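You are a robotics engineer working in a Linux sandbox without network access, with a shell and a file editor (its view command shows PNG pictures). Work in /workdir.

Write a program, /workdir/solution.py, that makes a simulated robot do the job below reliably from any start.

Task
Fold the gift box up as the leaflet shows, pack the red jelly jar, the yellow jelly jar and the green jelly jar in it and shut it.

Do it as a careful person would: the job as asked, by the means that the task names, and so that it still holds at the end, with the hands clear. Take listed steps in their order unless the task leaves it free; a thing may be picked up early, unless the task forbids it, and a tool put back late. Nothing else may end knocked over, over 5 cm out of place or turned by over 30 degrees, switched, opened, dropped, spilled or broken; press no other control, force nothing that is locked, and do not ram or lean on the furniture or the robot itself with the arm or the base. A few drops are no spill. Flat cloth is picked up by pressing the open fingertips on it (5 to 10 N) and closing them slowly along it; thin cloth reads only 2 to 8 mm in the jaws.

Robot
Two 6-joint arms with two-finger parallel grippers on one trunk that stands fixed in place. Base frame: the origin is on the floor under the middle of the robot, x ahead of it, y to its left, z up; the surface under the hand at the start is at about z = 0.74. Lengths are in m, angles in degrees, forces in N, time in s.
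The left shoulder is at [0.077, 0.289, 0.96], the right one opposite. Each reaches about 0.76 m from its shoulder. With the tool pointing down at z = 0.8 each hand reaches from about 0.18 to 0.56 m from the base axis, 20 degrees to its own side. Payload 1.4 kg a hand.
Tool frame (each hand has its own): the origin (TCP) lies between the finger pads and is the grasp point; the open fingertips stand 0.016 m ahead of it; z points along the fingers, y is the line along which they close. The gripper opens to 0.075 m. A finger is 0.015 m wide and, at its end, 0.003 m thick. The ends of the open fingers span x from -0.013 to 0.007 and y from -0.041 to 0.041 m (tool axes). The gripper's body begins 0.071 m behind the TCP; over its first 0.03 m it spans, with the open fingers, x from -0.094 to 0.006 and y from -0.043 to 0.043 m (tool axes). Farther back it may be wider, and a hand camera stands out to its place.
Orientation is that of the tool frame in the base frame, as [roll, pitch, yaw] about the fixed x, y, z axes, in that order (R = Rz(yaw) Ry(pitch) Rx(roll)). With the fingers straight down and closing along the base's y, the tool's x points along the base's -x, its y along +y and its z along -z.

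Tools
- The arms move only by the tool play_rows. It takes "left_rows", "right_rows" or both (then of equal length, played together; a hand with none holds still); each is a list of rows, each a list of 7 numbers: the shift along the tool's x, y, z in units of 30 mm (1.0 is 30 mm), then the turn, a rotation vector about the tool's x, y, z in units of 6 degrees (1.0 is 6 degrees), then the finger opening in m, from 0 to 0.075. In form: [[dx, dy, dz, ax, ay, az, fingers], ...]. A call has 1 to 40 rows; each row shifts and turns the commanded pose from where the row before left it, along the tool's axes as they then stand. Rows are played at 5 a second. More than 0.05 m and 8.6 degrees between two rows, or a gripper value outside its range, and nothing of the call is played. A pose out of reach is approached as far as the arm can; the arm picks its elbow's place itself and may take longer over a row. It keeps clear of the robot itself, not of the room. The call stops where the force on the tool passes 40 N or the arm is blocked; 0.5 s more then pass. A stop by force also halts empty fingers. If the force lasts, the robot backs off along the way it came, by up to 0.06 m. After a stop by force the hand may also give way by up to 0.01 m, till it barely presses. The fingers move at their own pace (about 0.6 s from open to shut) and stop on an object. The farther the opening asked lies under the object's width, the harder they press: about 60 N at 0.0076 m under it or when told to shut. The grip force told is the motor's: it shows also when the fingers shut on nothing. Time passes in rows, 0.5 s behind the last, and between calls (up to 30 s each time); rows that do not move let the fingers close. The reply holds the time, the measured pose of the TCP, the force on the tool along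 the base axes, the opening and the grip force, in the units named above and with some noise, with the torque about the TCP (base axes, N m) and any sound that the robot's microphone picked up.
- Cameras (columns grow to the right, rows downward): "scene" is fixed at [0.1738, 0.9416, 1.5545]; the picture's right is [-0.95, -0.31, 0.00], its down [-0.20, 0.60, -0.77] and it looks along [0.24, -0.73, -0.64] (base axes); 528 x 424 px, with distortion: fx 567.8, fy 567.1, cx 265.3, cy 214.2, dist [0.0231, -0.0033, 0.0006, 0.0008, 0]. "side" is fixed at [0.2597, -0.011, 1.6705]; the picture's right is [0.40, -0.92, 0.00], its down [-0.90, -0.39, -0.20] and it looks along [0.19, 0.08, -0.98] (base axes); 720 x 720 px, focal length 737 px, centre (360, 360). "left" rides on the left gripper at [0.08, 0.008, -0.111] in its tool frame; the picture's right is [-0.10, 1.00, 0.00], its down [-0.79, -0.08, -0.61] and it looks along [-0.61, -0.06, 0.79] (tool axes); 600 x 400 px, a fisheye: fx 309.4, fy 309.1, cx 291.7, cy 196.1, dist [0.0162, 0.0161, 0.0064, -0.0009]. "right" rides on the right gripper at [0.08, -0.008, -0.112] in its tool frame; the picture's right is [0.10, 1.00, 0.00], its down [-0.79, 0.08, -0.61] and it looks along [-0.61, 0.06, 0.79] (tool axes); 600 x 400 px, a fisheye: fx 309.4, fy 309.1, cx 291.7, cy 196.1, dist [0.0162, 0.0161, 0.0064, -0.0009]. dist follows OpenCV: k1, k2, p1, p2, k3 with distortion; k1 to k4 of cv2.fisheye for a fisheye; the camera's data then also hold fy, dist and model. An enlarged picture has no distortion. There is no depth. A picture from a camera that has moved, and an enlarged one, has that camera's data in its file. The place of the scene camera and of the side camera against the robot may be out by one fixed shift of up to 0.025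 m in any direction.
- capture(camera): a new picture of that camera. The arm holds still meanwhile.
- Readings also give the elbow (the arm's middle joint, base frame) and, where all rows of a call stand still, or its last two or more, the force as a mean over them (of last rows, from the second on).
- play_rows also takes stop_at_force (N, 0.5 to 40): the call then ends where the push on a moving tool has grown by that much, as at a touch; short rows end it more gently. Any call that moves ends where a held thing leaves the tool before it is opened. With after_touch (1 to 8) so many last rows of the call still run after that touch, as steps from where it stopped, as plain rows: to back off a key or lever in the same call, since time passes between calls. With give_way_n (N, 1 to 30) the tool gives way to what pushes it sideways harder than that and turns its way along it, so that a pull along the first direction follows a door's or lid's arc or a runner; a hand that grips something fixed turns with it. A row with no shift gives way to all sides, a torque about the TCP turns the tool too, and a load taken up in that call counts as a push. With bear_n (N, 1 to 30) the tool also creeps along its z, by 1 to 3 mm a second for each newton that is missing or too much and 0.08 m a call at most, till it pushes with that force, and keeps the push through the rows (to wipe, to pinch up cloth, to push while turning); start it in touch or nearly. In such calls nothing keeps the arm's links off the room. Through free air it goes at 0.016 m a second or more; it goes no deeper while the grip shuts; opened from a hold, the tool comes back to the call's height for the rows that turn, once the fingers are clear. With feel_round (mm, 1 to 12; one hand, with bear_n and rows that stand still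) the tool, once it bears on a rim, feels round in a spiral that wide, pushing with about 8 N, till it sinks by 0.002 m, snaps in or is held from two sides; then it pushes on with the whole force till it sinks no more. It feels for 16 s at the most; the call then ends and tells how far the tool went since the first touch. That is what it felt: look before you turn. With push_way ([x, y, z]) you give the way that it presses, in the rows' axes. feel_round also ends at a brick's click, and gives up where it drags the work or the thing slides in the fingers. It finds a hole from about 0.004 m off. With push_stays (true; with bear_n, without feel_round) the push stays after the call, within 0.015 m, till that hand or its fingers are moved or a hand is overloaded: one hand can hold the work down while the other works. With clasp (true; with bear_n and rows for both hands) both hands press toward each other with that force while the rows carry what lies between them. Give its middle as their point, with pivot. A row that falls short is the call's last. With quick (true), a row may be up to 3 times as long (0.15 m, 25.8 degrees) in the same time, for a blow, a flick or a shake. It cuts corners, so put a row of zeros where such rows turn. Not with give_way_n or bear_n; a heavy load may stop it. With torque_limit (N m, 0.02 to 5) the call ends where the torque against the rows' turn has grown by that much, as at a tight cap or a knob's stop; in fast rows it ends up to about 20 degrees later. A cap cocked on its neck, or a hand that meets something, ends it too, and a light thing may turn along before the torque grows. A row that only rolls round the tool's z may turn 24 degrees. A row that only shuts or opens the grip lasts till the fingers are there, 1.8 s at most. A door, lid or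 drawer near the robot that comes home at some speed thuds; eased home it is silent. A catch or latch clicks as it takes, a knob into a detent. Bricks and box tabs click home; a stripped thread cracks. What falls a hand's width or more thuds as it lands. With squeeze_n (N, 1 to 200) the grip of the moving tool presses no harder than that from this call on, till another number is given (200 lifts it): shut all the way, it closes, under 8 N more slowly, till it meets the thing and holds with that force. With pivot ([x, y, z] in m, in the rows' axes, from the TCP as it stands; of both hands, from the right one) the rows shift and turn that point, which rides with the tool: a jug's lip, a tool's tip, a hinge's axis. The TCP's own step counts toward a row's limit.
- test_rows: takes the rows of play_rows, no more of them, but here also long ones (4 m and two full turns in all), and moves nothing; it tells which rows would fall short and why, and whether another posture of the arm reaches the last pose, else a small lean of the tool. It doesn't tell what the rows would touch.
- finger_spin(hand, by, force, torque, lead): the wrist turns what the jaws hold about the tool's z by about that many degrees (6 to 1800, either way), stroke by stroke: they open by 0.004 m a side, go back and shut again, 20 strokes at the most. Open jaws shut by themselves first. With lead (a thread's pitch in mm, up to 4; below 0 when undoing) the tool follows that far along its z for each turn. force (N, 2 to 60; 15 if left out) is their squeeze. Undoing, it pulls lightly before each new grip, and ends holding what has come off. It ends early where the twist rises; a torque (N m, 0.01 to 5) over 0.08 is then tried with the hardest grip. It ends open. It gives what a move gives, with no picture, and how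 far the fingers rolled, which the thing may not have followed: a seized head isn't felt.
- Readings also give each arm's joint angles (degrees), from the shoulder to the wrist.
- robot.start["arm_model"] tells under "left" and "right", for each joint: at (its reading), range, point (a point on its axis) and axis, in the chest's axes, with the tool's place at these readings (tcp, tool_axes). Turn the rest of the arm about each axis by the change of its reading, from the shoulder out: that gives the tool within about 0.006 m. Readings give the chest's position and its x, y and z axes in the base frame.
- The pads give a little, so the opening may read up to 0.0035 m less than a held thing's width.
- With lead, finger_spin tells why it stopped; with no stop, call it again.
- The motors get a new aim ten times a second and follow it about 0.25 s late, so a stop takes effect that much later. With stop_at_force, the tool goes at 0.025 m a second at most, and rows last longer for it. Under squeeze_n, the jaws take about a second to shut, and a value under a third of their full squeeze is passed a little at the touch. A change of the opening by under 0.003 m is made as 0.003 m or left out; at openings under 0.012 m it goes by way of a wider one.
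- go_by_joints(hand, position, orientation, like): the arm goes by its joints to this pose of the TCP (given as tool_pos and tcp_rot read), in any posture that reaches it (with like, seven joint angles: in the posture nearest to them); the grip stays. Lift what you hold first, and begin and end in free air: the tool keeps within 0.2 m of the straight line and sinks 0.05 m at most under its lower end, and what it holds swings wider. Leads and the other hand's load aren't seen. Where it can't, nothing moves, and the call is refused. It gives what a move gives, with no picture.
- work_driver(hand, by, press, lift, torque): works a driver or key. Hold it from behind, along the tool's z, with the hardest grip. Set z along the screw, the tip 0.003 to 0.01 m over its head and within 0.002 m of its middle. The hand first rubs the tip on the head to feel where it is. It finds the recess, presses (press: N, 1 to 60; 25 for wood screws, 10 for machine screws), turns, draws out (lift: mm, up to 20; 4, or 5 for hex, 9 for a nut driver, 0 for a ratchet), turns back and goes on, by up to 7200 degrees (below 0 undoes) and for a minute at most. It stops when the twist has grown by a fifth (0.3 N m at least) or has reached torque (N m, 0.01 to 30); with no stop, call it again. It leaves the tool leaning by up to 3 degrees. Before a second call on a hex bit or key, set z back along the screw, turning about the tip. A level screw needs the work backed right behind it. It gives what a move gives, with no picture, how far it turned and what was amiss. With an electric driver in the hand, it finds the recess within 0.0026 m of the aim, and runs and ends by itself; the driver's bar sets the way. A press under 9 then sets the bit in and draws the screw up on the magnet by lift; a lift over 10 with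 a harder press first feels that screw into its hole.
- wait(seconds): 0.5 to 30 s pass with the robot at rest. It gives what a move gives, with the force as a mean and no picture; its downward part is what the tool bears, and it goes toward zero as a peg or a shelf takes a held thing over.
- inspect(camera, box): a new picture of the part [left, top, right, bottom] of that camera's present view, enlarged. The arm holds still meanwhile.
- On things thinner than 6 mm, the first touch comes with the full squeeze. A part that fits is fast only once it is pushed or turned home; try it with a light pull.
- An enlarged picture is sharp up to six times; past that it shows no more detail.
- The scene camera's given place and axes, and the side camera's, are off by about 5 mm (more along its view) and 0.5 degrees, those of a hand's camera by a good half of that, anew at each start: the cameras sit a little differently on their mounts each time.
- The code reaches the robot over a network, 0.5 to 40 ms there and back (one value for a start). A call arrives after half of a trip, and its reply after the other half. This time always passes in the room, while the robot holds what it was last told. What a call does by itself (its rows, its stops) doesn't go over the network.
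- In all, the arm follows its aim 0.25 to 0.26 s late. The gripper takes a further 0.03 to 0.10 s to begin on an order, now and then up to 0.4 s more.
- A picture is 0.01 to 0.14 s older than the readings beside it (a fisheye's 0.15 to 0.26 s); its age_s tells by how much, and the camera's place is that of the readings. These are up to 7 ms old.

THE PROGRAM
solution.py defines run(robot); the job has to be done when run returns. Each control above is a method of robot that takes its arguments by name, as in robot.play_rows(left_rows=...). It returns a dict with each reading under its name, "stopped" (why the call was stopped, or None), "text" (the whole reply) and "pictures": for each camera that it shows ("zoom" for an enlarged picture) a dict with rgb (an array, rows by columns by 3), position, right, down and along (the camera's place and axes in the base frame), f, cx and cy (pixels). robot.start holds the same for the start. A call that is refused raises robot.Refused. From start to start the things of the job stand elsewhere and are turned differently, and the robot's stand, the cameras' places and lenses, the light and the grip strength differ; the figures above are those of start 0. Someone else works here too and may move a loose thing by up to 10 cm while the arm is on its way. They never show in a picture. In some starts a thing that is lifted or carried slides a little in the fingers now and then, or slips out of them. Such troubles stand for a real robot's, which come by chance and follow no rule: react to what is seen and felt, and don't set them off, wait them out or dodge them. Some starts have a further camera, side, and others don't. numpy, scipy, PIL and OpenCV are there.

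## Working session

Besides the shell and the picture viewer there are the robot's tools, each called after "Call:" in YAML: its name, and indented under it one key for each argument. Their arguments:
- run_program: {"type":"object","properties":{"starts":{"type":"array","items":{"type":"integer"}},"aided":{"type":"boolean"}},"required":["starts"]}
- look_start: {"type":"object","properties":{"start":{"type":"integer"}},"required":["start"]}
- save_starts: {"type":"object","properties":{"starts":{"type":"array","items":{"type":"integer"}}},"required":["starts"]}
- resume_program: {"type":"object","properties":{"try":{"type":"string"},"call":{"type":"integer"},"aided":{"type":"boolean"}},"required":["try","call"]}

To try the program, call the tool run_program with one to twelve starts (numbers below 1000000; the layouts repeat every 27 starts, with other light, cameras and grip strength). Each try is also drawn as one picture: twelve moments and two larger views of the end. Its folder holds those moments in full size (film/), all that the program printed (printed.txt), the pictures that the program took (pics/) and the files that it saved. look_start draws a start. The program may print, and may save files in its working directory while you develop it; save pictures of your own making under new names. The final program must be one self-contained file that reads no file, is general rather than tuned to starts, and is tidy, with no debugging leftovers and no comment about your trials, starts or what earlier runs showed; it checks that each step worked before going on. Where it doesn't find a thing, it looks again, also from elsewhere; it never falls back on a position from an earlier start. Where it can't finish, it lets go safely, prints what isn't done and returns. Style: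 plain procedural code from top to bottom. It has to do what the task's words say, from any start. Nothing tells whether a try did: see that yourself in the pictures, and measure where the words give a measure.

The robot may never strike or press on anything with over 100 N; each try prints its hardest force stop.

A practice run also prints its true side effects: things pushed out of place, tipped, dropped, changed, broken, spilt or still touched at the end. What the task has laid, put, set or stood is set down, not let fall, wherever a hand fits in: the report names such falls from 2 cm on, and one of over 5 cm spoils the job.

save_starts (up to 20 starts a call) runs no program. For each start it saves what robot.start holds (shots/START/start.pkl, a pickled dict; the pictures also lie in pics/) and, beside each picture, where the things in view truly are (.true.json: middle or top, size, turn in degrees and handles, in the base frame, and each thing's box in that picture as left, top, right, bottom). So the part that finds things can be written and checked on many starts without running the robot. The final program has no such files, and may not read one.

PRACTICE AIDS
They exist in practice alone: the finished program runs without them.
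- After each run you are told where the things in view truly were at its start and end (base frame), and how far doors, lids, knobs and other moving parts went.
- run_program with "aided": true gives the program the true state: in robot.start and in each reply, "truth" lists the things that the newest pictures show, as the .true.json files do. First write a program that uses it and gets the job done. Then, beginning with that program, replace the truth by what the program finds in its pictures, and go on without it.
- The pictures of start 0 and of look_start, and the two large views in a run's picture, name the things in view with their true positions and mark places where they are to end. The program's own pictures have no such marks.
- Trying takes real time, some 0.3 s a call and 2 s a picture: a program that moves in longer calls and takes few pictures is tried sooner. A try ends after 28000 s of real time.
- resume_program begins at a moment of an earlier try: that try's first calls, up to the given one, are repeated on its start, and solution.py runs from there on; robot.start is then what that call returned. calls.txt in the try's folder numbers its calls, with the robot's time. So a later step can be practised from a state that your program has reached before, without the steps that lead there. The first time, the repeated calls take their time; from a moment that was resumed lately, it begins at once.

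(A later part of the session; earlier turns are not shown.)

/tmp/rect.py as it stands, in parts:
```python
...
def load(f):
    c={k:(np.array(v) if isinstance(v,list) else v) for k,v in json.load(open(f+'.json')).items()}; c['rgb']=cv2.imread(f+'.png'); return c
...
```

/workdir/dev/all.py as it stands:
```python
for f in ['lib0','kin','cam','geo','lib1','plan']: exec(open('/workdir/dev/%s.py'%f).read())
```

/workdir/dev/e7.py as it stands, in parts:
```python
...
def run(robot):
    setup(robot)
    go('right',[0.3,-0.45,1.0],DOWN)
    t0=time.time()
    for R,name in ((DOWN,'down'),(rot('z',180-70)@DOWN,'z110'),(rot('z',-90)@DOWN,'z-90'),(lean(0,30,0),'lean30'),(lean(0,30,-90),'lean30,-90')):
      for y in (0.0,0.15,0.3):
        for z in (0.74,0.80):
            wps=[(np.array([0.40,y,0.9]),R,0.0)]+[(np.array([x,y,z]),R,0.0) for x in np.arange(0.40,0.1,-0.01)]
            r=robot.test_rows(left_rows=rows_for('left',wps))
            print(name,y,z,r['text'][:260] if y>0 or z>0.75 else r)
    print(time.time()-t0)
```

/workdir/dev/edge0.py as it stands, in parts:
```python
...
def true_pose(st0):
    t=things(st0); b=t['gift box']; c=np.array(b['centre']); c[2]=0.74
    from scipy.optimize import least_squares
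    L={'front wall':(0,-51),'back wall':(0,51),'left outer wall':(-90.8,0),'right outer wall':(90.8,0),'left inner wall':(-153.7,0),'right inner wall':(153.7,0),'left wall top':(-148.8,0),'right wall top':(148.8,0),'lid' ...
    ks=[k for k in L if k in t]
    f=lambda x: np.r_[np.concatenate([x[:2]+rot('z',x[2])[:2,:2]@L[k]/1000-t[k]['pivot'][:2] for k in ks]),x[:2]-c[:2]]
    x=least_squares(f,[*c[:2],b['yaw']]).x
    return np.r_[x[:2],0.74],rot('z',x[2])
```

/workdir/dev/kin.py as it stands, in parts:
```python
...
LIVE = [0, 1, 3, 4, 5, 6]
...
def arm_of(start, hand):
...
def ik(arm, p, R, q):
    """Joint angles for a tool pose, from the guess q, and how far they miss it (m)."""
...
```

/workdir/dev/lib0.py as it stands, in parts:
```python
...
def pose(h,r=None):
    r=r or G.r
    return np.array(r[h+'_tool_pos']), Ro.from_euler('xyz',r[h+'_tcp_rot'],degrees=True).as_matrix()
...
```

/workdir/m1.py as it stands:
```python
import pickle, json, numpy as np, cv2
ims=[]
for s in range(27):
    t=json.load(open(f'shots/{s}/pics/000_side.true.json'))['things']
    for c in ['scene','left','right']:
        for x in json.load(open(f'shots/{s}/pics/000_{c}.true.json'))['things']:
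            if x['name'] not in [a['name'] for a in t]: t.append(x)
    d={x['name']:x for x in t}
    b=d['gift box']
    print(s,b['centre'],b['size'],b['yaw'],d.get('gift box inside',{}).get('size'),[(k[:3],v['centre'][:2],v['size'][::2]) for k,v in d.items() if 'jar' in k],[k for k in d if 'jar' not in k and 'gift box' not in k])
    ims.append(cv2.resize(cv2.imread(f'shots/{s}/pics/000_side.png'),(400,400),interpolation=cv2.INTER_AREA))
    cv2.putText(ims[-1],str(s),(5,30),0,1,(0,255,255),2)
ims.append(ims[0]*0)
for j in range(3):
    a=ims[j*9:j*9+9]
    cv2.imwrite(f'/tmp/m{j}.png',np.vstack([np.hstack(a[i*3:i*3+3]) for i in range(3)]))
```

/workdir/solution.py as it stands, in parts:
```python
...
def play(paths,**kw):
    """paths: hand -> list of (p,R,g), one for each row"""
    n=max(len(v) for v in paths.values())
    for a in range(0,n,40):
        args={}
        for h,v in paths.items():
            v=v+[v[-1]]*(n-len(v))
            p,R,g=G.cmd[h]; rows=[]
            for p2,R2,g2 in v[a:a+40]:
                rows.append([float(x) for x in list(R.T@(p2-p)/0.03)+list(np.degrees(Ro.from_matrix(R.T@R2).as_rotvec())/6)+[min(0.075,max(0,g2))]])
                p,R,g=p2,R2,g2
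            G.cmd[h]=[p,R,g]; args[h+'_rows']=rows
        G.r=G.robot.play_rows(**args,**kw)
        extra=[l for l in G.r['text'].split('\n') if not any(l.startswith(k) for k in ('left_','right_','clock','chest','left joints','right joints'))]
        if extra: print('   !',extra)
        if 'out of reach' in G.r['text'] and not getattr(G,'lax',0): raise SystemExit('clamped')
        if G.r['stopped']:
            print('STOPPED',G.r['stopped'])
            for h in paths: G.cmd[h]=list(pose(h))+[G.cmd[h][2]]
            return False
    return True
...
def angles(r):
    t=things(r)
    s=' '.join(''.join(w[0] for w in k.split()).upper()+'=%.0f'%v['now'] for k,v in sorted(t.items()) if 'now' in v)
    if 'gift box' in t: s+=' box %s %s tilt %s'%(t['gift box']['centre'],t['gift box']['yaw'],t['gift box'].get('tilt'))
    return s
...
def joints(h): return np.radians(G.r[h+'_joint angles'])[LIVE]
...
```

View /workdir/start0/pics/000_scene.png

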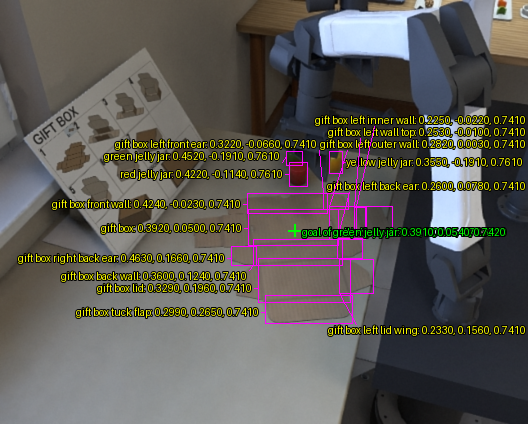

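View /workdir/start0/pics/000_side.png

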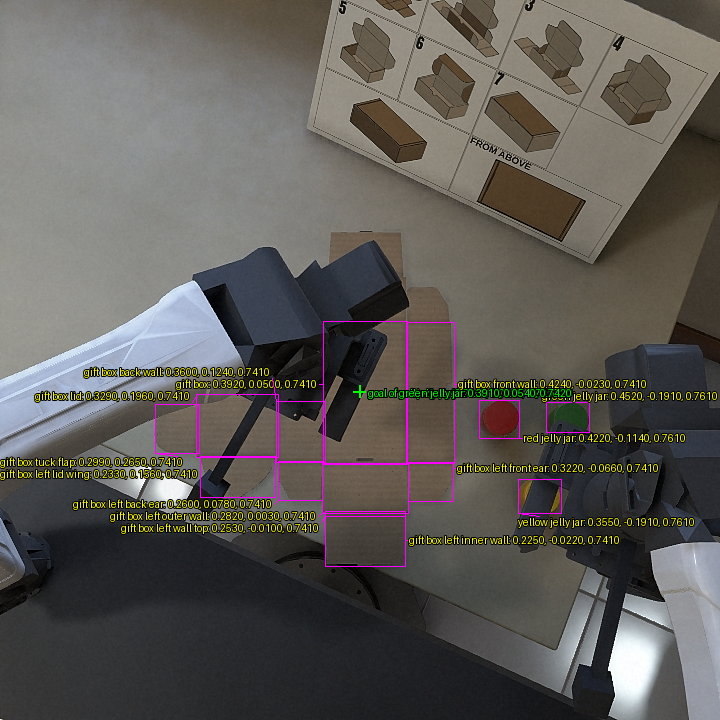

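```bash
cd /workdir; ls pics m1.py m2.py runs/024_start19 runs/024_start19/pics | head -60; cat start0/pics/000_scene.json; ls shots/19 shots/19/pics; cat shots/19/pics/*side*.true.json | head -c 6000
```

```text
m1.py
m2.py

pics:

runs/024_start19:
cal.pkl
calls.txt
film
film.png
pics
printed.txt
solution.py

runs/024_start19/pics:
000_left.json
000_left.png
000_right.json
000_right.png
000_scene.json
000_scene.png
000_side.json
000_side.png
002_scene.json
002_scene.png
003_side.json
003_side.png
006_left.json
006_left.png
009_left.json
009_left.png
013_left.json
013_left.png
016_left.json
016_left.png
020_left.json
020_left.png
023_left.json
023_left.png
026_left.json
026_left.png
030_left.json
030_left.png
033_left.json
033_left.png
037_left.json
037_left.png
040_left.json
040_left.png
043_left.json
043_left.png
047_left.json
047_left.png
050_left.json
050_left.png
054_left.json
054_left.png
057_left.json
057_left.png
062_right.json
{"position": [0.1738, 0.9416, 1.5545], "right": [-0.9516, -0.3074, 0.0], "down": [-0.1954, 0.6046, -0.7722], "along": [0.2374, -0.7348, -0.6354], "f": 567.8, "cx": 265.3, "cy": 214.2, "fy": 567.1, "dist": [0.0231, -0.0033, 0.0006, 0.0008, 0], "model": "radial", "age_s": 0.093}shots/19:
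pics
start.pkl

shots/19/pics:
000_left.json
000_left.png
000_left.true.json
000_right.json
000_right.png
000_right.true.json
000_scene.json
000_scene.png
000_scene.true.json
000_side.json
000_side.png
000_side.true.json
{"time_s": 0.0, "things": [{"name": "gift box", "centre": [0.478, 0.036, 0.741], "size": [0.181, 0.102, 0.002], "yaw": -84.0, "tilt": 0, "foot_top_z": [0.74, 0.742], "box": [337, 201, 437, 336]}, {"name": "red jelly jar", "centre": [0.467, -0.251, 0.761], "size": [0.042, 0.042, 0.042], "yaw": 82.0, "tilt": 0, "foot_top_z": [0.74, 0.782], "box": [290, 431, 322, 462]}, {"name": "gift box inside", "top": [0.482, 0.036, 0.742], "size": [0.142, 0.076], "yaw": -84.0}, {"name": "yellow jelly jar", "centre": [0.615, -0.329, 0.761], "size": [0.042, 0.042, 0.042], "yaw": 88.0, "tilt": 0, "foot_top_z": [0.74, 0.782], "box": [368, 521, 399, 557]}, {"name": "green jelly jar", "centre": [0.62, -0.232, 0.761], "size": [0.042, 0.042, 0.042], "yaw": -156.0, "tilt": 0, "foot_top_z": [0.74, 0.782], "box": [396, 459, 428, 491]}, {"name": "gift box front wall", "centre": [0.399, 0.027, 0.741], "moves": "turns", "axis": [-0.1, 0.99, 0.0], "pivot": [0.427, 0.03, 0.741], "now": 0.0, "shut_open": [90.0, 0.0], "box": [300, 192, 370, 316]}, {"name": "gift box left front ear", "centre": [0.389, 0.138, 0.741], "handles": [[0.391, 0.155, 0.741]], "moves": "turns", "axis": [0.99, 0.1, 0.0], "pivot": [0.389, 0.115, 0.741], "now": -0.0, "shut_open": [90.0, 0.0], "box": [334, 166, 377, 202]}, {"name": "gift box right inner wall", "centre": [0.497, -0.145, 0.741], "handles": [[0.499, -0.166, 0.741]], "moves": "turns", "axis": [-0.99, -0.1, 0.0], "pivot": [0.494, -0.117, 0.741], "now": -0.0, "shut_open": [90.0, 0.0], "box": [318, 358, 391, 413]}, {"name": "gift box right front ear", "centre":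 [0.411, -0.083, 0.741], "handles": [[0.417, -0.099, 0.741]], "moves": "turns", "axis": [-0.99, -0.1, 0.0], "pivot": [0.407, -0.061, 0.741], "now": -0.0, "shut_open": [90.0, 0.0], "box": [297, 305, 336, 345]}, {"name": "gift box right wall top", "centre": [0.493, -0.115, 0.741], "moves": "turns", "axis": [-0.99, -0.1, 0.0], "pivot": [0.493, -0.112, 0.741], "now": -0.0, "shut_open": [90.0, 0.0], "box": [327, 355, 392, 376]}, {"name": "gift box right outer wall", "centre": [0.49, -0.084, 0.741], "moves": "turns", "axis": [-0.99, -0.1, 0.0], "pivot": [0.487, -0.055, 0.741], "now": -0.0, "shut_open": [90.0, 0.0], "box": [326, 317, 404, 374]}, {"name": "gift box left outer wall", "centre": [0.466, 0.155, 0.741], "moves": "turns", "axis": [0.99, 0.1, 0.0], "pivot": [0.469, 0.126, 0.741], "now": -0.0, "shut_open": [90.0, 0.0], "box": [371, 164, 447, 219]}, {"name": "gift box left wall top", "centre": [0.462, 0.186, 0.741], "moves": "turns", "axis": [0.99, 0.1, 0.0], "pivot": [0.463, 0.184, 0.741], "now": -0.0, "shut_open": [90.0, 0.0], "box": [383, 162, 446, 182]}, {"name": "gift box left inner wall", "centre": [0.459, 0.216, 0.741], "handles": [[0.457, 0.237, 0.741]], "moves": "turns", "axis": [0.99, 0.1, 0.0], "pivot": [0.462, 0.188, 0.741], "now": -0.0, "shut_open": [90.0, 0.0], "box": [384, 128, 454, 179]}, {"name": "gift box right back ear", "centre": [0.567, -0.066, 0.741], "handles": [[0.565, -0.084, 0.741]], "moves": "turns", "axis": [-0.99, -0.1, 0.0], "pivot": [0.567, -0.044, 0.741], "now": 0.0, "shut_open": [90.0, 0.0], "box": [398, 335, 441, 372]}, {"name": "gift box back wall", "centre": [0.558, 0.044, 0.741], "moves": "turns", "axis": [0.1, -0.99, 0.0], "pivot": [0.529, 0.041, 0.741], "now": -0.0, "shut_open": [90.0, 0.0], "box": [405, 221, 474, 345]}]}
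```

```bash
cd /workdir; cat runs/024_start19/calls.txt | head -12; python3 - <<'E'
import pickle
s,o=pickle.load(open('/workdir/runs/024_start19/cal.pkl','rb'))
print(s.keys()); print(o[3][2].keys(), o[3][2]['text']); print({k:v for k,v in o[3][2]['pictures']['left'].items() if k!='rgb'})
print(s['arm_model'])
E
ls runs/*/log.pkl
```

```text
1 2.7 s play_rows
2 2.7 s capture
3 2.7 s capture
4 3.9 s go_by_joints
5 4.9 s wait
6 4.9 s capture
7 5.8 s go_by_joints
8 6.8 s wait
9 6.8 s capture
10 8.3 s go_by_joints
11 9.3 s wait
12 9.3 s capture
dict_keys(['stopped', 'text', 'clock', 'left_tool_pos', 'left_tcp_rot', 'left_ft_force', 'left_wrist_torque', 'left_opening', 'left_gripper_force', 'left_joint angles', 'left_elbow', 'right_tool_pos', 'right_tcp_rot', 'right_ft_force', 'right_wrist_torque', 'right_opening', 'right_gripper_force', 'right_joint angles', 'right_elbow', 'chest position', 'chest axes', 'truth', 'pictures', 'arm_model'])
dict_keys(['stopped', 'text', 'taken', 'truth', 'pictures']) taken
{'position': array([0.4694, 0.2917, 1.0043]), 'right': array([ 0.9741,  0.1972, -0.1109]), 'down': array([ 0.2112, -0.6169,  0.7582]), 'along': array([ 0.0811, -0.7619, -0.6426]), 'f': 309.4, 'cx': 291.7, 'cy': 196.1, 'fy': 309.1, 'dist': array([ 0.0162,  0.0161,  0.0064, -0.0009]), 'model': 'fisheye', 'age_s': 0.23}
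{'left': {'at': [44.35, 17.74, 0.0, 90.5, 71.56, 89.61, 44.03], 'range': [[-148.0, 173.0], [-88.0, 118.0], [0.0, 0.0], [2.0, 175.0], [-88.0, 88.0], [2.0, 178.0], [-118.0, 118.0]], 'point': [[0.06, 0.3, -0.0409], [0.0743, 0.286, 0.0], [0.0743, 0.286, 0.0], [0.1318, 0.2298, 0.2515], [0.3116, 0.054, 0.2318], [0.3401, 0.0262, 0.1579], [0.3118, 0.0536, 0.1225]], 'axis': [[0.0, 0.0, -1.0], [0.699, 0.7151, 0.0], [0.0, 0.0, 0.0], [0.699, 0.7151, 0.0], [0.699, 0.7151, 0.0], [0.7151, -0.699, 0.0037], [0.0021, 0.0074, 1.0]], 'slides': [False, False, False, False, False, False, False], 'tcp': [0.2675, 0.0529, -0.0084], 'tool_axes': [[-1.0, 0.0056, 0.002], [0.0056, 1.0, -0.0074], [-0.0021, -0.0074, -1.0]]}, 'right': {'at': [6.32, 14.53, 0.0, 94.69, 71.02, 89.77, 6.14], 'range': [[-148.0, 173.0], [-88.0, 118.0], [0.0, 0.0], [2.0, 175.0], [-88.0, 88.0], [2.0, 178.0], [-118.0, 118.0]], 'point': [[0.06, -0.3, -0.0409], [0.0799, -0.2978, 0.0], [0.0799, -0.2978, 0.0], [0.1457, -0.2905, 0.2556], [0.3953, -0.2629, 0.2316], [0.4342, -0.2586, 0.1574], [0.3948, -0.2628, 0.1223]], 'axis': [[0.0, 0.0, 1.0], [-0.11, 0.9939, 0.0], [0.0, 0.0, 0.0], [-0.11, 0.9939, 0.0], [-0.11, 0.9939, 0.0], [-0.9939, -0.11, 0.0042], [-0.0046, 0.0035, -1.0]], 'slides': [False, False, False, False, False, False, False], 'tcp': [0.3502, -0.2625, -0.0085], 'tool_axes': [[-1.0, -0.003, 0.0046], [-0.003, 1.0, 0.0035], [-0.0046, 0.0035, -1.0]]}}
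runs/011_start20/log.pkl
runs/012_start20/log.pkl
runs/015_start1/log.pkl
runs/018_start19/log.pkl
runs/019_start19/log.pkl
runs/021_start19/log.pkl
```

```bash
cd /workdir; cat > /tmp/a.py <<'E'
exec(open('/workdir/dev/all.py').read())
import glob
for f in ['runs/011_start20/log.pkl','runs/015_start1/log.pkl','runs/021_start19/log.pkl']:
    am,st0,LOG=pickle.load(open(f,'rb'))
    print(f,len(LOG))
    for h in('left','right'):
        arm=arm_of(st0,h); qp=None; n=0
        for c,r in LOG:
            q0=np.radians(r[h+'_joint angles'])[LIVE]
            qc,_=ik(arm,c[h][0],c[h][1],q0); qm,_=ik(arm,*pose(h,r),q0)
            if qp is not None and np.abs(qc-qp).max()>0.01 and np.linalg.norm(r[h+'_ft_force'])<3 and n<10:
                n+=1; print(h[0],'mv',np.round(np.degrees(qc-qp),1),'err',np.round(np.degrees(qm-qc),2),r[h+'_ft_force'],np.round((pose(h,r)[0]-c[h][0])*1000,1))
            qp=qc
E
python3 /tmp/a.py
```

```text
runs/011_start20/log.pkl 161
r mv [ 31.3  22.2   7.  -29.3  -0.4  30.9] err [ 0.12  0.03  0.49 -0.02 -0.07 -0.28] [-1.3, -0.6, 0.3] [-3.4  0.1 -1.5]
r mv [ 0.   6.4  2.5 -8.9  0.   0. ] err [ 0.01  0.13 -0.55  0.8  -0.15 -0.19] [0.5, 0.8, 0.5] [0.1 0.4 1.3]
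r mv [-0.   0.8  0.2 -1.  -0.  -0. ] err [ 0.04  0.06 -0.34  0.66 -0.15 -0.26] [-0.1, 0.2, 1.0] [-0.6  0.4  1. ]
r mv [ 0.   0.8  0.1 -0.9 -0.   0. ] err [-0.01  0.13 -0.51  0.87 -0.07 -0.22] [-1.1, -0.1, 0.6] [-0.4 -0.1  1.2]
r mv [ 0.   0.8  0.1 -0.9  0.   0. ] err [ 0.04  0.24 -0.59  0.74 -0.06 -0.16] [-0.4, 0.0, 0.6] [0.3 0.3 0.7]
r mv [-0.   0.8  0.1 -0.9  0.  -0. ] err [ 0.03  0.06 -0.48  0.8  -0.15 -0.27] [-0.5, 0.7, 0.7] [-0.1  0.4  1.4]
r mv [-0.   0.8  0.1 -0.9 -0.  -0. ] err [ 0.    0.25 -0.49  0.74 -0.07 -0.2 ] [0.4, -0.5, 1.1] [-0.4  0.   0.4]
r mv [-0.2  1.2 -2.3  1.1  0.  -0.2] err [-0.1  -0.1   0.   -0.03 -0.18 -0.1 ] [1.3, 0.3, 0.5] [0.5 0.  0.5]
r mv [-0.2  1.2 -2.3  1.2 -0.  -0.2] err [-0.02  0.04 -0.17  0.02 -0.08  0.18] [-1.9, 0.1, 0.3] [1.  0.4 0.2]
r mv [ 0.4 -2.3  4.6 -2.3 -0.   0.4] err [-0.05  0.47 -0.48  0.5  -0.17 -0.25] [0.8, -0.3, -0.5] [-0.3  0.  -0.9]
runs/015_start1/log.pkl 46
l mv [-0.   4.2  1.1 -5.2 -0.   0. ] err [-0.08 -0.17 -0.07  0.37  0.2   0.05] [0.5, -0.2, 1.4] [-0.2  1.   0.9]
l mv [ 0.   0.5  0.1 -0.6 -0.  -0. ] err [-0.05 -0.13 -0.22  0.55  0.25  0.08] [0.2, 1.3, -0.2] [0.  0.9 1.1]
l mv [-0.   0.5  0.1 -0.6 -0.   0. ] err [-0.09 -0.01 -0.39  0.72  0.29  0.03] [-0.9, -0.4, 0.7] [0.3 1.2 0.9]
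l mv [ 0.   0.5  0.1 -0.6 -0.   0. ] err [-0.04 -0.05 -0.29  0.55  0.25  0.09] [0.5, -0.3, 1.3] [0.3 0.8 0.9]
r mv [-3.8  0.7 -1.2 -1.3 -1.  -4.2] err [ -4.06 -10.48   5.87   6.81  -3.13   5.8 ] [-1.9, -1.5, 1.0] [  4.9 -37.8  44.9]
r mv [-0.4 -1.1 -0.3  1.2 -0.1 -0.4] err [ -4.2  -10.04   5.85   6.21  -3.01   5.76] [-0.4, 0.6, -0.5] [  6.  -38.4  41.8]
r mv [-0.  -1.1 -0.2  1.2 -0.  -0. ] err [-4.35 -9.94  5.36  6.5  -3.07  5.5 ] [-0.5, 0.4, 0.0] [  7.2 -38.3  42.7]
r mv [-0.2 -1.  -0.3  1.2 -0.  -0.2] err [-4.34 -9.83  4.99  6.81 -2.94  5.63] [-0.8, -0.8, -0.2] [  7.2 -38.6  43.1]
r mv [-0.3 -0.9 -0.4  1.1 -0.1 -0.4] err [-4.49 -9.81  4.97  6.78 -2.96  5.47] [0.3, 0.1, -0.4] [  7.8 -39.8  42.8]
r mv [ 0.3  4.   0.9 -4.7  0.1  0.4] err [ -4.26 -10.55   6.03   6.47  -3.02   5.29] [0.4, 1.2, -0.6] [  6.6 -38.6  45.2]
r mv [ 0.2 -1.1 -0.   1.2  0.   0.2] err [ -4.33 -10.02   5.72   6.27  -2.97   5.1 ] [-0.4, -0.1, 0.2] [  7.5 -38.7  42.4]
r mv [-0.  -1.1 -0.2  1.2 -0.  -0. ] err [-4.34 -9.88  5.35  6.6  -2.98  5.1 ] [0.7, -0.1, 0.1] [  7.4 -39.   42.5]
r mv [-0.2 -1.  -0.3  1.2 -0.  -0.2] err [-4.34 -9.86  5.21  6.67 -2.94  5.2 ] [-0.1, 0.0, -1.2] [  7.2 -39.4  42.6]
r mv [-0.3 -0.9 -0.4  1.1 -0.1 -0.4] err [-4.42 -9.76  5.04  6.65 -2.87  5.44] [-0.9, 0.7, 0.0] [  7.6 -39.7  42.3]
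runs/021_start19/log.pkl 39
l mv [-0.4  3.6  1.4 -5.2 -0.1 -0.4] err [-0.02 -0.05 -0.13  0.2  -0.35  0.13] [0.6, 0.4, 0.9] [-0.6 -0.8  0.1]
l mv [ -1.7  13.2   0.7 -14.6  -0.4  -1.8] err [ 0.02 -0.05  0.18  0.12  0.13  0.17] [-0.4, 0.6, 0.5] [-0.8  1.5 -0.1]
l mv [ 3.1  3.5  4.3 -5.9  0.5  3.3] err [ 0.04  0.26 -0.13  0.3  -0.6  -0.07] [-0.2, 0.1, 0.7] [-1.8 -0.4 -1.9]
l mv [-5.4 -3.9 -6.9  7.9 -1.3 -5.6] err [-0.12  0.05  0.25  0.95 -1.13  0.76] [-1.8, 0.9, -1.3] [-5.6  2.2 -3.7]
l mv [ 3.7  3.   5.4 -5.2 -0.3  4.2] err [-0.14  0.07  0.1  -0.06 -0.59 -0.36] [-0.7, 0.6, 0.4] [-0.8  0.1 -1.3]
l mv [ 5.2  1.8  7.9 -6.1  0.4  5.7] err [-0.1   0.07 -0.2   0.25 -0.45 -0.14] [0.3, 0.9, 1.7] [-0.2 -0.6 -0.4]
l mv [ -6.8  -0.3 -10.    6.4  -1.2  -7.1] err [-0.01  0.04  0.19  0.77 -0.59  0.44] [-1.9, 0.1, 0.2] [-4.3  1.8 -2.5]
l mv [ 5.8 -1.4  9.1 -4.2  0.9  6.1] err [-0.09 -0.05  0.09 -0.08 -0.31 -0.05] [0.5, 0.8, 0.5] [-0.3 -0.  -0.4]
l mv [ -7.    3.3 -11.    4.2  -1.7  -7.2] err [-0.08  0.19  0.08  0.54 -0.22  0.26] [-2.2, 0.9, 0.7] [-2.6  2.1 -2.3]
l mv [ 6.  -4.2  9.4 -2.   1.4  6.2] err [-0.04  0.29 -0.28  0.09 -0.21 -0.13] [-0.7, 0.2, 0.2] [ 0.4 -0.8 -0.9]
r mv [-0.   3.2  0.4 -3.6 -0.  -0. ] err [ 0.02 -0.18  0.12  0.25  0.49 -0.3 ] [-0.9, -0.4, -0.3] [-0.3 -1.2 -0.3]
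r mv [-0.  -0.9  0.4  1.6  2.3 -0.6] err [ 0.08 -0.29  0.22 -1.85 -2.81  0.92] [0.8, 1.4, 2.5] [1.2 8.5 8.1]
r mv [ 0.1 -1.6 -5.2  3.1 -6.6  1.8] err [-0.19  0.4  -0.68  0.72  0.36 -0.54] [0.2, -0.2, -0.3] [ 2.  -1.8 -1.7]
r mv [-10.5  12.2 -22.   24.2  -9.6 -14.5] err [ 0.05 -0.14 -0.02 -0.06  0.4   0.21] [-1.7, 0.6, 1.2] [ 0.8 -0.1  0.3]
```

```bash
mkdir -p /workdir/src /workdir/state; cd /workdir/src
cat > a_head.py <<'E'
"""Fold the gift box, pack the three jelly jars and shut it."""
from types import SimpleNamespace

import cv2
import numpy as np
from scipy.optimize import least_squares
from scipy.spatial.transform import Rotation

HANDS = ("left", "right")
SIDE = {"left": 1, "right": -1}
OTHER = {"left": "right", "right": "left"}
TABLE = 0.74
UP = np.array([0, 0, 1.0])
DOWN = np.diag([-1, 1, -1.0])
TIP = np.array([0, 0, 0.016])
WIDE = 0.075

S = SimpleNamespace()


class Trouble(Exception):
    """A step cannot be done."""


def turn(axis, degrees):
    """Rotation matrix about an axis."""
    x, y, z = np.asarray(axis, float) / np.linalg.norm(axis)
    K = np.array([[0, -z, y], [z, 0, -x], [-y, x, 0]])
    a = np.radians(degrees)
    return np.eye(3) + np.sin(a) * K + (1 - np.cos(a)) * K @ K


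def rotvec(R):
    return Rotation.from_matrix(R).as_rotvec()


def rotmat(v):
    return Rotation.from_rotvec(v).as_matrix()


def lean(toward, tilt, spin=0):
    """Tool axes: pointing down with its back at the bearing spin, the tip then swung toward a bearing."""
    a = np.radians(toward)
    return turn([np.sin(a), -np.cos(a), 0], tilt) @ turn(UP, spin) @ DOWN


def wrap(degrees):
    return (degrees + 180) % 360 - 180

E
cat > b_arm.py <<'E'

# ---------------------------------------------------------------- the arms
LIVE = [0, 1, 3, 4, 5, 6]
STIFFNESS = np.array([360, 380, 330, 16, 15, 14.0])
FRICTION_LAG = np.radians([0.07, 0.1, 0.25, 0.35, 0.25, 0.3])


def make_arm(start, hand):
    m = start["arm_model"][hand]
    C, origin = np.array(start["chest axes"]).T, np.array(start["chest position"])
    axis = np.array(m["axis"])[LIVE] @ C.T
    axis /= np.linalg.norm(axis, axis=1)[:, None]
    U, _, V = np.linalg.svd(C @ np.array(m["tool_axes"]).T)
    K = np.array([np.cross(np.eye(3), a) for a in axis])
    return SimpleNamespace(
        at=np.radians(m["at"])[LIVE], range=np.radians(m["range"])[LIVE], axis=axis, K=K, KK=K @ K,
        point=np.array(m["point"])[LIVE] @ C.T + origin, tcp=C @ m["tcp"] + origin, R=U @ V,
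        offset=np.zeros(6), shift=np.zeros(3), mount=np.zeros(6), sag=np.zeros(6), slide=np.zeros(6))


def forward(arm, q):
    """Tool place, tool axes, joint points and joint axes at the joint angles q."""
    d = (q - arm.at)[:, None, None]
    steps = np.eye(3) + np.sin(d) * arm.K + (1 - np.cos(d)) * arm.KK
    R, t = np.eye(3), np.zeros(3)
    points, axes = np.empty((6, 3)), np.empty((6, 3))
    for i, Q in enumerate(steps):
        points[i], axes[i] = R @ arm.point[i] + t, R @ arm.axis[i]
        R = R @ Q
        t = points[i] - R @ arm.point[i]
    return R @ arm.tcp + t, R @ arm.R, points, axes


def jacobian(p, points, axes):
    return np.vstack([np.cross(axes, p - points).T, axes.T])


def inverse(arm, p, R, q):
    """Joint angles for a tool pose, from the guess q, and how far they miss it."""
    for _ in range(40):
        p1, R1, points, axes = forward(arm, q)
        error = np.r_[p - p1, 0.2 * rotvec(R @ R1.T)]
        if np.linalg.norm(error) < 2e-5:
            break
        J = jacobian(p1, points, axes)
        J[3:] *= 0.2
        step = np.linalg.solve(J.T @ J + 1e-5 * np.eye(6), J.T @ error)
        q = np.clip(q + step * min(1, 0.4 / np.abs(step).max()), *arm.range.T)
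    return q, np.linalg.norm(error)


def read_pose(hand):
    r = S.reading
    return np.array(r[hand + "_tool_pos"]), Rotation.from_euler("xyz", r[hand + "_tcp_rot"], degrees=True).as_matrix()


def read_joints(hand):
    return inverse(S.arm[hand], *read_pose(hand), np.radians(S.reading[hand + "_joint angles"])[LIVE])[0]


def where(hand, point=TIP):
    """Calibrated place of a point of the tool, and the tool's axes."""
    arm = S.arm[hand]
    p, R = forward(arm, read_joints(hand) + arm.offset)[:2]
    return p + arm.shift + R @ point, R


def force(hand):
    return np.array(S.reading[hand + "_ft_force"])


def opening(hand):
    return S.reading[hand + "_opening"]


def aim(hand, place, R, gap=0.0, push=(0, 0, 0), point=TIP):
    """Waypoint (six joints and the gap) at which a point of the tool lies at place and pushes with push."""
    arm = S.arm[hand]
    p = place - R @ point - arm.shift
    q, miss = inverse(arm, p, R, arm.goal[:6])
    if miss > 0.001:
        q, miss = inverse(arm, p, R, arm.at)
    if miss > 0.001:
        raise Trouble("the %s hand cannot reach %s" % (hand, np.round(place, 3)))
    _, _, points, axes = forward(arm, q)
    return np.r_[q - arm.offset + np.cross(axes, place - arm.shift - points) @ push / STIFFNESS, gap]


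def goal_pose(hand, point=TIP):
    """Where the last waypoint puts a point of the tool if nothing pushes on it."""
    arm = S.arm[hand]
    p, R = forward(arm, arm.goal[:6] + arm.offset)[:2]
    return p + arm.shift + R @ point, R


def take_reading_as_goal(hand):
    arm = S.arm[hand]
    arm.sent = read_pose(hand)
    arm.goal = np.r_[read_joints(hand), arm.goal[6]]


def play(paths, step=0.03, hold=0, **options):
    """Move one or both hands through lists of waypoints, step metres a row at most. False after a stop."""
    count = max(len(p) for p in paths.values())
    paths = {h: [S.arm[h].goal, *p, *[p[-1]] * (count - len(p))] for h, p in paths.items()}
    fine = {h: [] for h in paths}
    for i in range(count):
        rows = 1
        for h, p in paths.items():
            poses = [forward(S.arm[h], q)[:2] for q in np.linspace(p[i][:6], p[i + 1][:6], 4)]
            for (p0, R0), (p1, R1) in zip(poses, poses[1:]):
                swing = np.degrees(np.linalg.norm(rotvec(R0.T @ R1)))
                rows = max(rows, 3 * np.linalg.norm(p1 - p0) / step, 3 * swing / min(7.2, 700 * step))
        for h, p in paths.items():
            fine[h] += list(np.linspace(p[i], p[i + 1], int(np.ceil(rows)) + 1)[1:])
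    fine = {h: p + [p[-1]] * hold for h, p in fine.items()}
    for first in range(0, max(len(p) for p in fine.values()), 40):
        rows = {h + "_rows": [next_row(S.arm[h], w) for w in p[first:first + 40]] for h, p in fine.items()}
        S.reading = S.robot.play_rows(**rows, **options)
        if S.reading["stopped"] or "out of reach" in S.reading["text"] or "would meet" in S.reading["text"]:
            for h in paths:
                take_reading_as_goal(h)
            return False
    return True


def next_row(arm, waypoint):
    """The row that leads to a waypoint, allowing for the sag and the friction of the joints."""
    arm.slide = np.clip(arm.slide + (waypoint - arm.goal)[:6] / np.radians(0.5), -1, 1)
    p, R = forward(arm, waypoint[:6] - arm.sag + arm.slide * FRICTION_LAG)[:2]
    p0, R0 = arm.sent
    arm.goal, arm.sent = waypoint, (p, R)
    row = np.r_[R0.T @ (p - p0) / 0.03, np.degrees(rotvec(R0.T @ R)) / 6, np.clip(waypoint[6], 0, WIDE)]
    return row.tolist()


def learn_sag(hand, share=0.7):
    """With the hand at rest in free air: note how far its joints stand off their goal."""
    arm = S.arm[hand]
    arm.sag = np.clip(arm.sag + share * (read_joints(hand) - arm.goal[:6]), -0.03, 0.03)


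def line(hand, place, R=None, gap=None, push=(0, 0, 0), point=TIP, start=None):
    """Waypoints along a straight line from the present goal, or from the pose start."""
    p0, R0 = start or goal_pose(hand, point)
    R = R0 if R is None else R
    gap = S.arm[hand].goal[6] if gap is None else gap
    swing = rotvec(R0.T @ R)
    count = int(max(np.linalg.norm(place - p0) / 0.04, np.linalg.norm(swing) / 0.24)) + 1
    return [aim(hand, p0 + (place - p0) * t, R0 @ rotmat(swing * t), gap, push, point)
            for t in np.arange(1, count + 1) / count]


def move(hand, place, R=None, gap=None, push=(0, 0, 0), point=TIP, **options):
    return play({hand: line(hand, place, R, gap, push, point)}, **options)


def grip(hand, gap, hold=3, **options):
    return play({hand: [np.r_[S.arm[hand].goal[:6], gap]]}, hold=hold, **options)


def park_pose(hand):
    return np.array([0.27, 0.40 * SIDE[hand], 0.99]), DOWN


def reset_command(hand):
    """Go to the parking place by the joints, so that the commanded pose is known exactly."""
    arm = S.arm[hand]
    p, R = park_pose(hand)
    q = inverse(arm, p, R, arm.at)[0]
    S.reading = S.robot.go_by_joints(hand=hand, position=p.tolist(), orientation=[180, 0, 180],
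                                     like=np.insert(np.degrees(q), 2, 0).tolist())
    arm.goal, arm.sent = np.r_[q, arm.goal[6]], (p, R)


def park(*hands):
    return play({h: [aim(h, *park_pose(h), point=np.zeros(3))] for h in hands}, step=0.04)


def wake(robot):
    S.robot, S.reading = robot, robot.start
    S.arm = {h: make_arm(robot.start, h) for h in HANDS}
    for h in HANDS:
        S.arm[h].goal = np.r_[np.zeros(6), opening(h)]
        take_reading_as_goal(h)
    park(*HANDS)
    for h in HANDS:
        reset_command(h)

E
cat > c_blank.py <<'E'

# ---------------------------------------------------------------- the blank
# In mm, from the middle of the base: x along the long walls, y toward the lid, z up from the table.
CARD = 1.6
EAR = [(88.5, 53), (131.4, 53), (135.4, 56.6), (135.4, 91), (110.5, 105.5), (88.5, 107)]
WING = [(82.6, 110.8), (91, 111.8), (99.3, 115.2), (107.6, 120.8), (115.7, 128.4), (124, 139.7),
        (132.4, 152), (132.4, 185.3), (82.6, 203)]
TUCK = [(79.3, 208.7), (79.3, 239), (77.3, 248.5), (73, 254), (66.7, 258.3), (58, 260.2)]


def make_panels():
    """For each panel: its parent, a point and the axis of its crease, and its outline."""
    panels = {
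        "base": (None, None, None, [(-90.8, -51), (90.8, -51), (90.8, 51), (-90.8, 51)]),
        "front": ("base", (0, -51), (-1, 0), [(-88.8, -108.3), (88.8, -108.3), (88.8, -51), (-88.8, -51)]),
        "back": ("base", (0, 51), (1, 0), [(-88.8, 51), (88.8, 51), (88.8, 109.1), (-88.8, 109.1)]),
        "lid": ("back", (0, 109.1), (1, 0), [(-83, 109.1), (83, 109.1), (83, 208.7), (-83, 208.7)]),
        "tuck": ("lid", (0, 208.7), (1, 0), TUCK + [(-x, y) for x, y in TUCK[::-1]]),
    }
    for s, end in ((1, "+"), (-1, "-")):
        for name, parent, crease, outline in (
                ("front ear", "front", 88.5, [(x, -y) for x, y in EAR]),
                ("back ear", "back", 88.5, EAR),
                ("wing", "lid", 82.6, WING),
                ("outer", "base", 90.8, [(90.8, -51.8), (148.8, -51.8), (148.8, 51.8), (90.8, 51.8)]),
                ("top", "outer" + end, 148.8, [(148.8, -48.6), (153.7, -48.4), (153.7, 48.4), (148.8, 48.6)]),
                ("inner", "top" + end, 153.7, [(153.7, -48.4), (210.3, -45.5), (210.3, 45.5), (153.7, 48.4)])):
            panels[name + end] = (parent, (s * crease, 0), (0, -s), [(s * x, y) for x, y in outline])
    return panels


PANELS = make_panels()


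def panel_frames(angles):
    """For each panel (R, t): where a point (x, y, height over the card's middle) of the flat blank goes."""
    frames = {"base": (np.eye(3), np.array([0, 0, CARD / 2]))}
    for name, (parent, point, axis, _) in PANELS.items():
        if parent:
            R, t = frames[parent]
            p = np.array([*point, 0.0])
            turned = R @ turn([*axis, 0], angles.get(name, 0))
            frames[name] = turned, t + (R - turned) @ p
    return frames


def box_axes():
    return turn(UP, S.yaw)


def on_box(x, y, z=0.0):
    """A point of the box (mm) in the robot's frame (m)."""
    return np.array([*S.centre, TABLE]) + box_axes() @ [x, y, z] / 1000


def in_box(place):
    return box_axes().T @ (place - [*S.centre, TABLE]) * 1000


def on_panel(name, point, angles=None):
    """A point of a panel in the robot's frame, and the panel's axes, with some crease angles replaced."""
    R, t = panel_frames({**S.angle, **(angles or {})})[name]
    return on_box(*(R @ point + t)), box_axes() @ R

E
cat > d_cam.py <<'E'

# ---------------------------------------------------------------- cameras
def project(cam, P):
    """Pixels of the points P (..., 3), and their depth."""
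    d = np.asarray(P) - cam["position"]
    x, y, z = d @ cam["right"], d @ cam["down"], d @ cam["along"]
    if cam.get("model") == "fisheye":
        r = np.hypot(x, y) + 1e-12
        t = np.arctan2(r, z)
        k = cam["dist"]
        s = t * (1 + t**2 * (k[0] + t**2 * (k[1] + t**2 * (k[2] + t**2 * k[3])))) / r
        x, y = x * s, y * s
    else:
        x, y = x / np.maximum(z, 1e-3), y / np.maximum(z, 1e-3)
        if cam.get("model") == "radial":
            k = cam["dist"]
            r2 = np.minimum(x * x + y * y, 1.5)
            s = 1 + r2 * (k[0] + r2 * (k[1] + r2 * k[4]))
            x, y = (x * s + 2 * k[2] * x * y + k[3] * (r2 + 2 * x * x),
                    y * s + 2 * k[3] * x * y + k[2] * (r2 + 2 * y * y))
    return np.stack([cam["cx"] + cam["f"] * x, cam["cy"] + cam.get("fy", cam["f"]) * y], -1), z


def camera_axes(cam):
    return np.stack([cam["right"], cam["down"], cam["along"]], 1)


def placed(cam, position, axes):
    return {**cam, "position": position, "right": axes[:, 0], "down": axes[:, 1], "along": axes[:, 2]}


def nudged(cam, x):
    """The camera shifted by x[:3] and turned by x[3:]."""
    return placed(cam, cam["position"] + x[:3], rotmat(x[3:6]) @ camera_axes(cam))


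def wrist_camera(arm, q, seat, offset, shift, mount):
    """Place and axes of a wrist camera for the joint readings q and a calibration."""
    p, R = forward(arm, q + offset)[:2]
    return p + shift + R @ (seat[0] + mount[:3]), R @ rotmat(mount[3:]) @ seat[1]


def wrist_picture(hand):
    """A picture of a wrist camera, placed by the calibration."""
    arm = S.arm[hand]
    cam = S.robot.capture(camera=hand)["pictures"][hand]
    p, R = read_pose(hand)
    seat = R.T @ (cam["position"] - p), R.T @ camera_axes(cam)
    q = read_joints(hand)
    return {**placed(cam, *wrist_camera(arm, q, seat, arm.offset, arm.shift, arm.mount)), "q": q, "seat": seat}

E
cat > e_cal0.py <<'E'
def rim_samples(step=5.0):
    out=[]
    polys={n:np.array(p[3],'f') for n,p in PANELS.items()}
    for n,o in polys.items():
        m=o.mean(0)
        for a,b in zip(o,np.roll(o,-1,0)):
            L=np.linalg.norm(b-a); t=(b-a)/L; nn=np.array([-t[1],t[0]]); nn*=np.sign(nn@(m-a))
            k=max(1,int(L/step))
            for u in (np.arange(k)+.5)/k:
                p=a+(b-a)*u; q=p-nn*4
                if any(cv2.pointPolygonTest(v,(float(q[0]),float(q[1])),False)>=0 for v in polys.values()): continue
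                if abs(p[0])<14 and p[1]<-100 or abs(p[1])<12 and abs(p[0])>205: continue
                out.append(np.r_[p,t,nn])
    return np.array(out)
RIM=rim_samples()
def feat(rgb):
    f=cv2.GaussianBlur(rgb.astype('f'),(0,0),0.8)+4
    l=np.log(f)
    return np.dstack([l[...,0]-0.5*l[...,1]-0.5*l[...,2],l.mean(2)])
def fit_cam(cam,c,Rb):
    F=feat(cam['rgb']); H,Wd=F.shape[:2]
    X=lambda p,z=1.2: c+np.c_[p,np.full(len(p),z)]@Rb.T/1000
    P=X(RIM[:,:2]); x=np.zeros(6); prior=np.diag(1/np.array([.01]*3+[.05]*3)**2)
    for L,sigs in ((24,(12,8,5,3)),(8,(3,2,1.2)),(4,(1.2,.8,.8))):
        cm=nudged(cam,x); u,z=project(cm,P); t=project(cm,X(RIM[:,:2]+RIM[:,2:4]))[0]-u; t/=np.linalg.norm(t,axis=1)[:,None]
        n=np.c_[-t[:,1],t[:,0]]; n*=np.sign(((project(cm,X(RIM[:,:2]+RIM[:,4:6]))[0]-u)*n).sum(1))[:,None]
        s=np.arange(-L-2,L+2.1,0.5)
        U=(u[:,None]+n[:,None]*s[None,:,None]).astype('f')
        prof=sum(cv2.remap(F,U+(t*k).astype('f')[:,None],None,cv2.INTER_LINEAR,borderMode=cv2.BORDER_REPLICATE) for k in(-2,0,2))/3
        sc=np.clip((prof[:,6:,0]-prof[:,:-6,0])/0.08,0,2)*(np.abs(prof[:,6:,1]-prof[:,:-6,1])<0.7); s=s[3:-3]
        ok=(u[:,0]>4)&(u[:,0]<Wd-4)&(u[:,1]>4)&(u[:,1]<H-4)&(z>0.03)
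        if cam.get('model')=='fisheye': ok&=~((u[:,1]>150)&(np.abs(u[:,0]-295)<20+(u[:,1]-150)*0.7))
        J=np.stack([((project(nudged(cam,x+e*1e-4),P)[0]-u)*n).sum(1)/1e-4 for e in np.eye(6)],1)[ok]; sc=sc[ok]**3
        dx=np.zeros(6)
        for sg in sigs:
            for _ in range(4):
                d=J@dx; w=sc*np.exp(-.5*((s-d[:,None])/sg)**2); m=(w@s)/(w.sum(1)+1e-9); ww=w.sum(1)/(w.sum(1)+1.0)
                Hs=J.T@(J*ww[:,None])/sg**2/4
                dx=np.linalg.solve(Hs+prior,J.T@(ww*m)/sg**2/4-prior@x)
        x=x+dx
    return x,Hs,ww.sum(),np.sqrt((ww*(m-J@dx)**2).sum()/ww.sum())

CALIBRATION_SPREAD = np.r_[0.01, 0.01, 0.01, 0.05, 0.05, 0.05, [0.015] * 3, [0.004] * 3, [0.005] * 3]


def survey_poses(hand, count):
    """Varied reachable poses from which the wrist camera sees the flat blank."""
    arm, side, poses = S.arm[hand], SIDE[hand], []
    rng = np.random.default_rng(1)
    camera = np.array([0.08, 0, -0.111])
    for _ in range(3000):
        toward = rng.uniform(-180, 180) if len(poses) % 2 else -side * rng.uniform(0, 100)
        R = lean(toward, rng.uniform(0, 50), -side * rng.uniform(-40, 110))
        sight = R @ [-0.45, 0, 0.89]
        p = on_box(rng.uniform(-100, 100), rng.uniform(-60, 100)) - sight * rng.uniform(0.22, 0.34) - R @ camera
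        if p[2] < 0.85 or sight[2] > -0.6 or min((p + R @ camera)[0], (p - 0.22 * R[:, 2])[0]) < 0.22 \
                or side * p[1] < -0.15:
            continue
        q, miss = inverse(arm, p, R, arm.at)
        if miss < 1e-4 and np.minimum(q - arm.range[:, 0], arm.range[:, 1] - q).min() > 0.15:
            poses.append(q)
        if len(poses) == count:
            break
    ordered = [arm.goal[:6]]
    while poses:
        ordered.append(poses.pop(int(np.argmin([np.abs(q - ordered[-1]).max() for q in poses]))))
    return ordered[1:]


def fit_arm(arm, views):
    """Joint offsets, base shift and camera mount that explain the camera poses seen."""
    def misfit(x):
        out = [x / CALIBRATION_SPREAD]
        for cam, weight in views:
            p, R = wrist_camera(arm, cam["q"], cam["seat"], x[:6], x[6:9], x[9:])
            out.append(weight @ np.r_[p - cam["position"], rotvec(R @ camera_axes(cam).T)])
        return np.concatenate(out)

    fit = least_squares(misfit, np.r_[arm.offset, arm.shift, arm.mount], x_scale=CALIBRATION_SPREAD,
                        loss="soft_l1", f_scale=2.0)
    arm.offset, arm.shift, arm.mount = fit.x[:6], fit.x[6:9], fit.x[9:]
    return np.sqrt(np.mean(fit.fun[15:] ** 2))


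def calibrate(hand):
    arm, views = S.arm[hand], []
    for q in survey_poses(hand, 14):
        play({hand: [np.r_[q, 0.0]]}, step=0.04, hold=2)
        learn_sag(hand, 0.3)
        cam = wrist_picture(hand)
        x, H, n, rms = fit_cam(cam, on_box(0, 0), box_axes())
        cover = np.linalg.inv(H + np.eye(6)) + np.diag([0.0007] * 3 + [0.0025] * 3) ** 2
        if n > 40:
            views.append((nudged(cam, x), np.linalg.cholesky(np.linalg.inv(cover)).T))
            r = fit_arm(arm, views)
            print(hand, np.round(x[:3] * 1000, 1), np.round(np.degrees(x[3:]), 2), int(n), round(rms, 2), round(r, 2))
    print(hand, np.degrees(arm.offset), arm.shift * 1000, arm.mount[:3] * 1000, np.degrees(arm.mount[3:]))
    arm.views = [({k: v for k, v in c.items() if k != 'rgb'}, w) for c, w in views]
    park(hand)
E
cat > x_dev.py <<'E'

# ================================================================ dev harness
import pickle, os, glob, time
np.set_printoptions(precision=3,suppress=True,linewidth=170)
class Wrapped:
    def __init__(s,r,n): s.r=r; s.n=n; s.start=r.start; s.Refused=r.Refused; s.log=[]
    def __getattr__(s,k):
        f=getattr(s.r,k)
        def g(**kw):
            s.n+=1; out=f(**kw); s.last=out
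            if k not in('capture','inspect','test_rows'):
                extra=[l for l in out['text'].split('\n') if not any(l.startswith(k) for k in ('left_','right_','clock','chest','left joints','right joints'))]
                if extra: print('   !',s.n,extra)
                if hasattr(S,'arm'): s.log.append((s.n,{h:(S.arm[h].goal.copy(),S.arm[h].sag.copy(),S.arm[h].slide.copy()) for h in HANDS},{a:b for a,b in out.items() if a not in('pictures','truth')}))
            return out
        return g
NAMES={'front wall':'front','back wall':'back','lid':'lid','tuck flap':'tuck'}
for a,b in (('right','+'),('left','-')):
    NAMES.update({a+' front ear':'front ear'+b,a+' back ear':'back ear'+b,a+' lid wing':'wing'+b,a+' outer wall':'outer'+b,a+' wall top':'top'+b,a+' inner wall':'inner'+b})
def things(r):
    t=r['truth']
    if isinstance(t,dict): t=t['things']
    return {x['name'].replace('gift box ',''):x for x in t}
def truth_update(r):
    t=things(r)
    for k,v in t.items():
        if 'now' in v: S.angle[NAMES[k]]=v['now']
    if 'gift box' in t:
        b=t['gift box']; c=np.array(b['centre'][:2]); Fm=panel_frames(S.angle)
        L={}
        for k in t:
            if NAMES.get(k) in ('front','back','lid','tuck','outer+','outer-','top+','top-','inner+','inner-'):
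                n=NAMES[k]; R,tt=Fm[n]; L[k]=(R@[*PANELS[n][1],0]+tt)[:2]/1000
        f=lambda x: np.concatenate([x[:2]+turn(UP,x[2])[:2,:2]@L[k]-t[k]['pivot'][:2] for k in L]+[x[:2]-c,[(x[2]-b['yaw'])*0.001]])
        x=least_squares(f,[*c,b['yaw']]).x; S.centre=x[:2]; S.yaw=x[2]; S.tilt=b.get('tilt')
    return t
def zoom(cam,P,half,name=None):
    c=S.fixed[cam]; (u,v),z=project(c,P); h=half*c['f']/z; H,W=c['size']
    r=S.robot.inspect(camera=cam,box=[int(np.clip(a,0,m)) for a,m in ((u-h,W),(v-h,H),(u+h,W),(v+h,H))])
    if name: save(name,r['pictures']['zoom']['rgb'])
    return r
def save(name,rgb):
    S.shot=getattr(S,'shot',0)+1; cv2.imwrite('v%02d_%s.jpg'%(S.shot,name),rgb[...,::-1])
def show(tag):
    print('>>',tag,' '.join('%s=%.0f'%(k.replace(' ear','E'),v) for k,v in S.angle.items() if abs(v)>1.5),'| c',np.round(S.centre*1000,1),'yaw %.1f'%S.yaw,'tilt %s'%S.tilt if S.tilt else '')
def T(tag,pic=None,at=(0,0,30),half=0.2,cam='side'):
    """truth look"""
    if cam in HANDS:
        r=S.robot.capture(camera=cam)
        if pic: save(tag,r['pictures'][cam]['rgb'])
    else: r=zoom(cam,on_box(*at),half,tag if pic else None)
    truth_update(r); show(tag)
def st(h,tag='',point=TIP):
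    p,R=where(h,point); g,Rg=goal_pose(h,point)
    print('  ',tag,h[0],'box',np.round(in_box(p),1),'err',np.round((p-g)*1000,1),np.round(np.degrees(rotvec(R@Rg.T)),1),'F',force(h),'M',S.reading[h+'_wrist_torque'],'open',opening(h))
def stage(name):
    d={k:v for k,v in vars(S).items() if k not in('robot','shot')}
    d['n']=S.robot.n; d['reading']={k:v for k,v in S.reading.items() if k!='pictures'}
    key='%s_%s'%(os.path.basename(os.getcwd()),name)
    pickle.dump(d,open('/workdir/state/%s.pkl'%key,'wb'))
    open('/workdir/state/index.txt','a').write('%s %s %s\n'%(key,fingerprint(S.reading),S.robot.n))
    print('== STAGE',name,'try',os.path.basename(os.getcwd()),'call',S.robot.n,'clock',S.reading['clock'])
def fingerprint(r): return '%.0f_'%r['clock']+'_'.join('%.0f'%(v*1000) for h in HANDS for v in r[h+'_tool_pos'])
def mark(name):
    S.reading=S.robot.wait(seconds=0.5); stage(name)
def begin(robot):
    """returns the name of the stage that was resumed, or None"""
    if robot.start.get('clock',0)>0.5:
        me=np.array([float(v) for v in fingerprint(robot.start).split('_')])
        rows=[l.split() for l in open('/workdir/state/index.txt')][::-1]
        key,fp,n=min(rows,key=lambda r:np.abs(np.array([float(v) for v in r[1].split('_')])-me).sum())
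        vars(S).update(pickle.load(open('/workdir/state/%s.pkl'%key,'rb'))); S.robot=Wrapped(robot,S.n); S.reading=robot.start
        print('resumed',key,fp,fingerprint(robot.start)); return key.split('_',2)[2]
    S.angle={}; truth_update(robot.start)
    S.fixed={k:{**{a:b for a,b in c.items() if a!='rgb'},'size':c['rgb'].shape[:2]} for k,c in robot.start['pictures'].items() if k not in HANDS}
    wake(Wrapped(robot,0))
def end():
    pickle.dump((S.arm,S.robot.log),open('log.pkl','wb'))
E
cat > /workdir/dev/t1.py <<'E'
def run(robot):
    at=begin(robot)
    if not at:
        for h in HANDS: calibrate(h)
        mark('cal')
    for h in HANDS:
        s=SIDE[h]
        for R in (lean(0,0,0),lean(-90*s,45,0),lean(0,25,-85*s)):
            P=on_box(0,0,CARD)
            move(h,P+UP*0.06,R,0.0); learn_sag(h); move(h,P+UP*0.006,step=0.015); st(h,'above'); learn_sag(h)
            for f in (3,8,20,8,3):
                move(h,P,R,push=(0,0,-f),step=0.005,hold=1); st(h,'f%d'%f)
            move(h,P+UP*0.08,R)
        park(h)
    end()
E
cat > /workdir/mk.sh <<'E'
#!/bin/bash
# mk.sh test.py : builds solution.py from src/ and a dev test
cd /workdir; cat src/[a-w]_*.py src/x_dev.py "$@" > solution.py; python3 -m py_compile solution.py
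E
chmod +x /workdir/mk.sh; cd /workdir; ./mk.sh dev/t1.py
```

```text
(no output)
```

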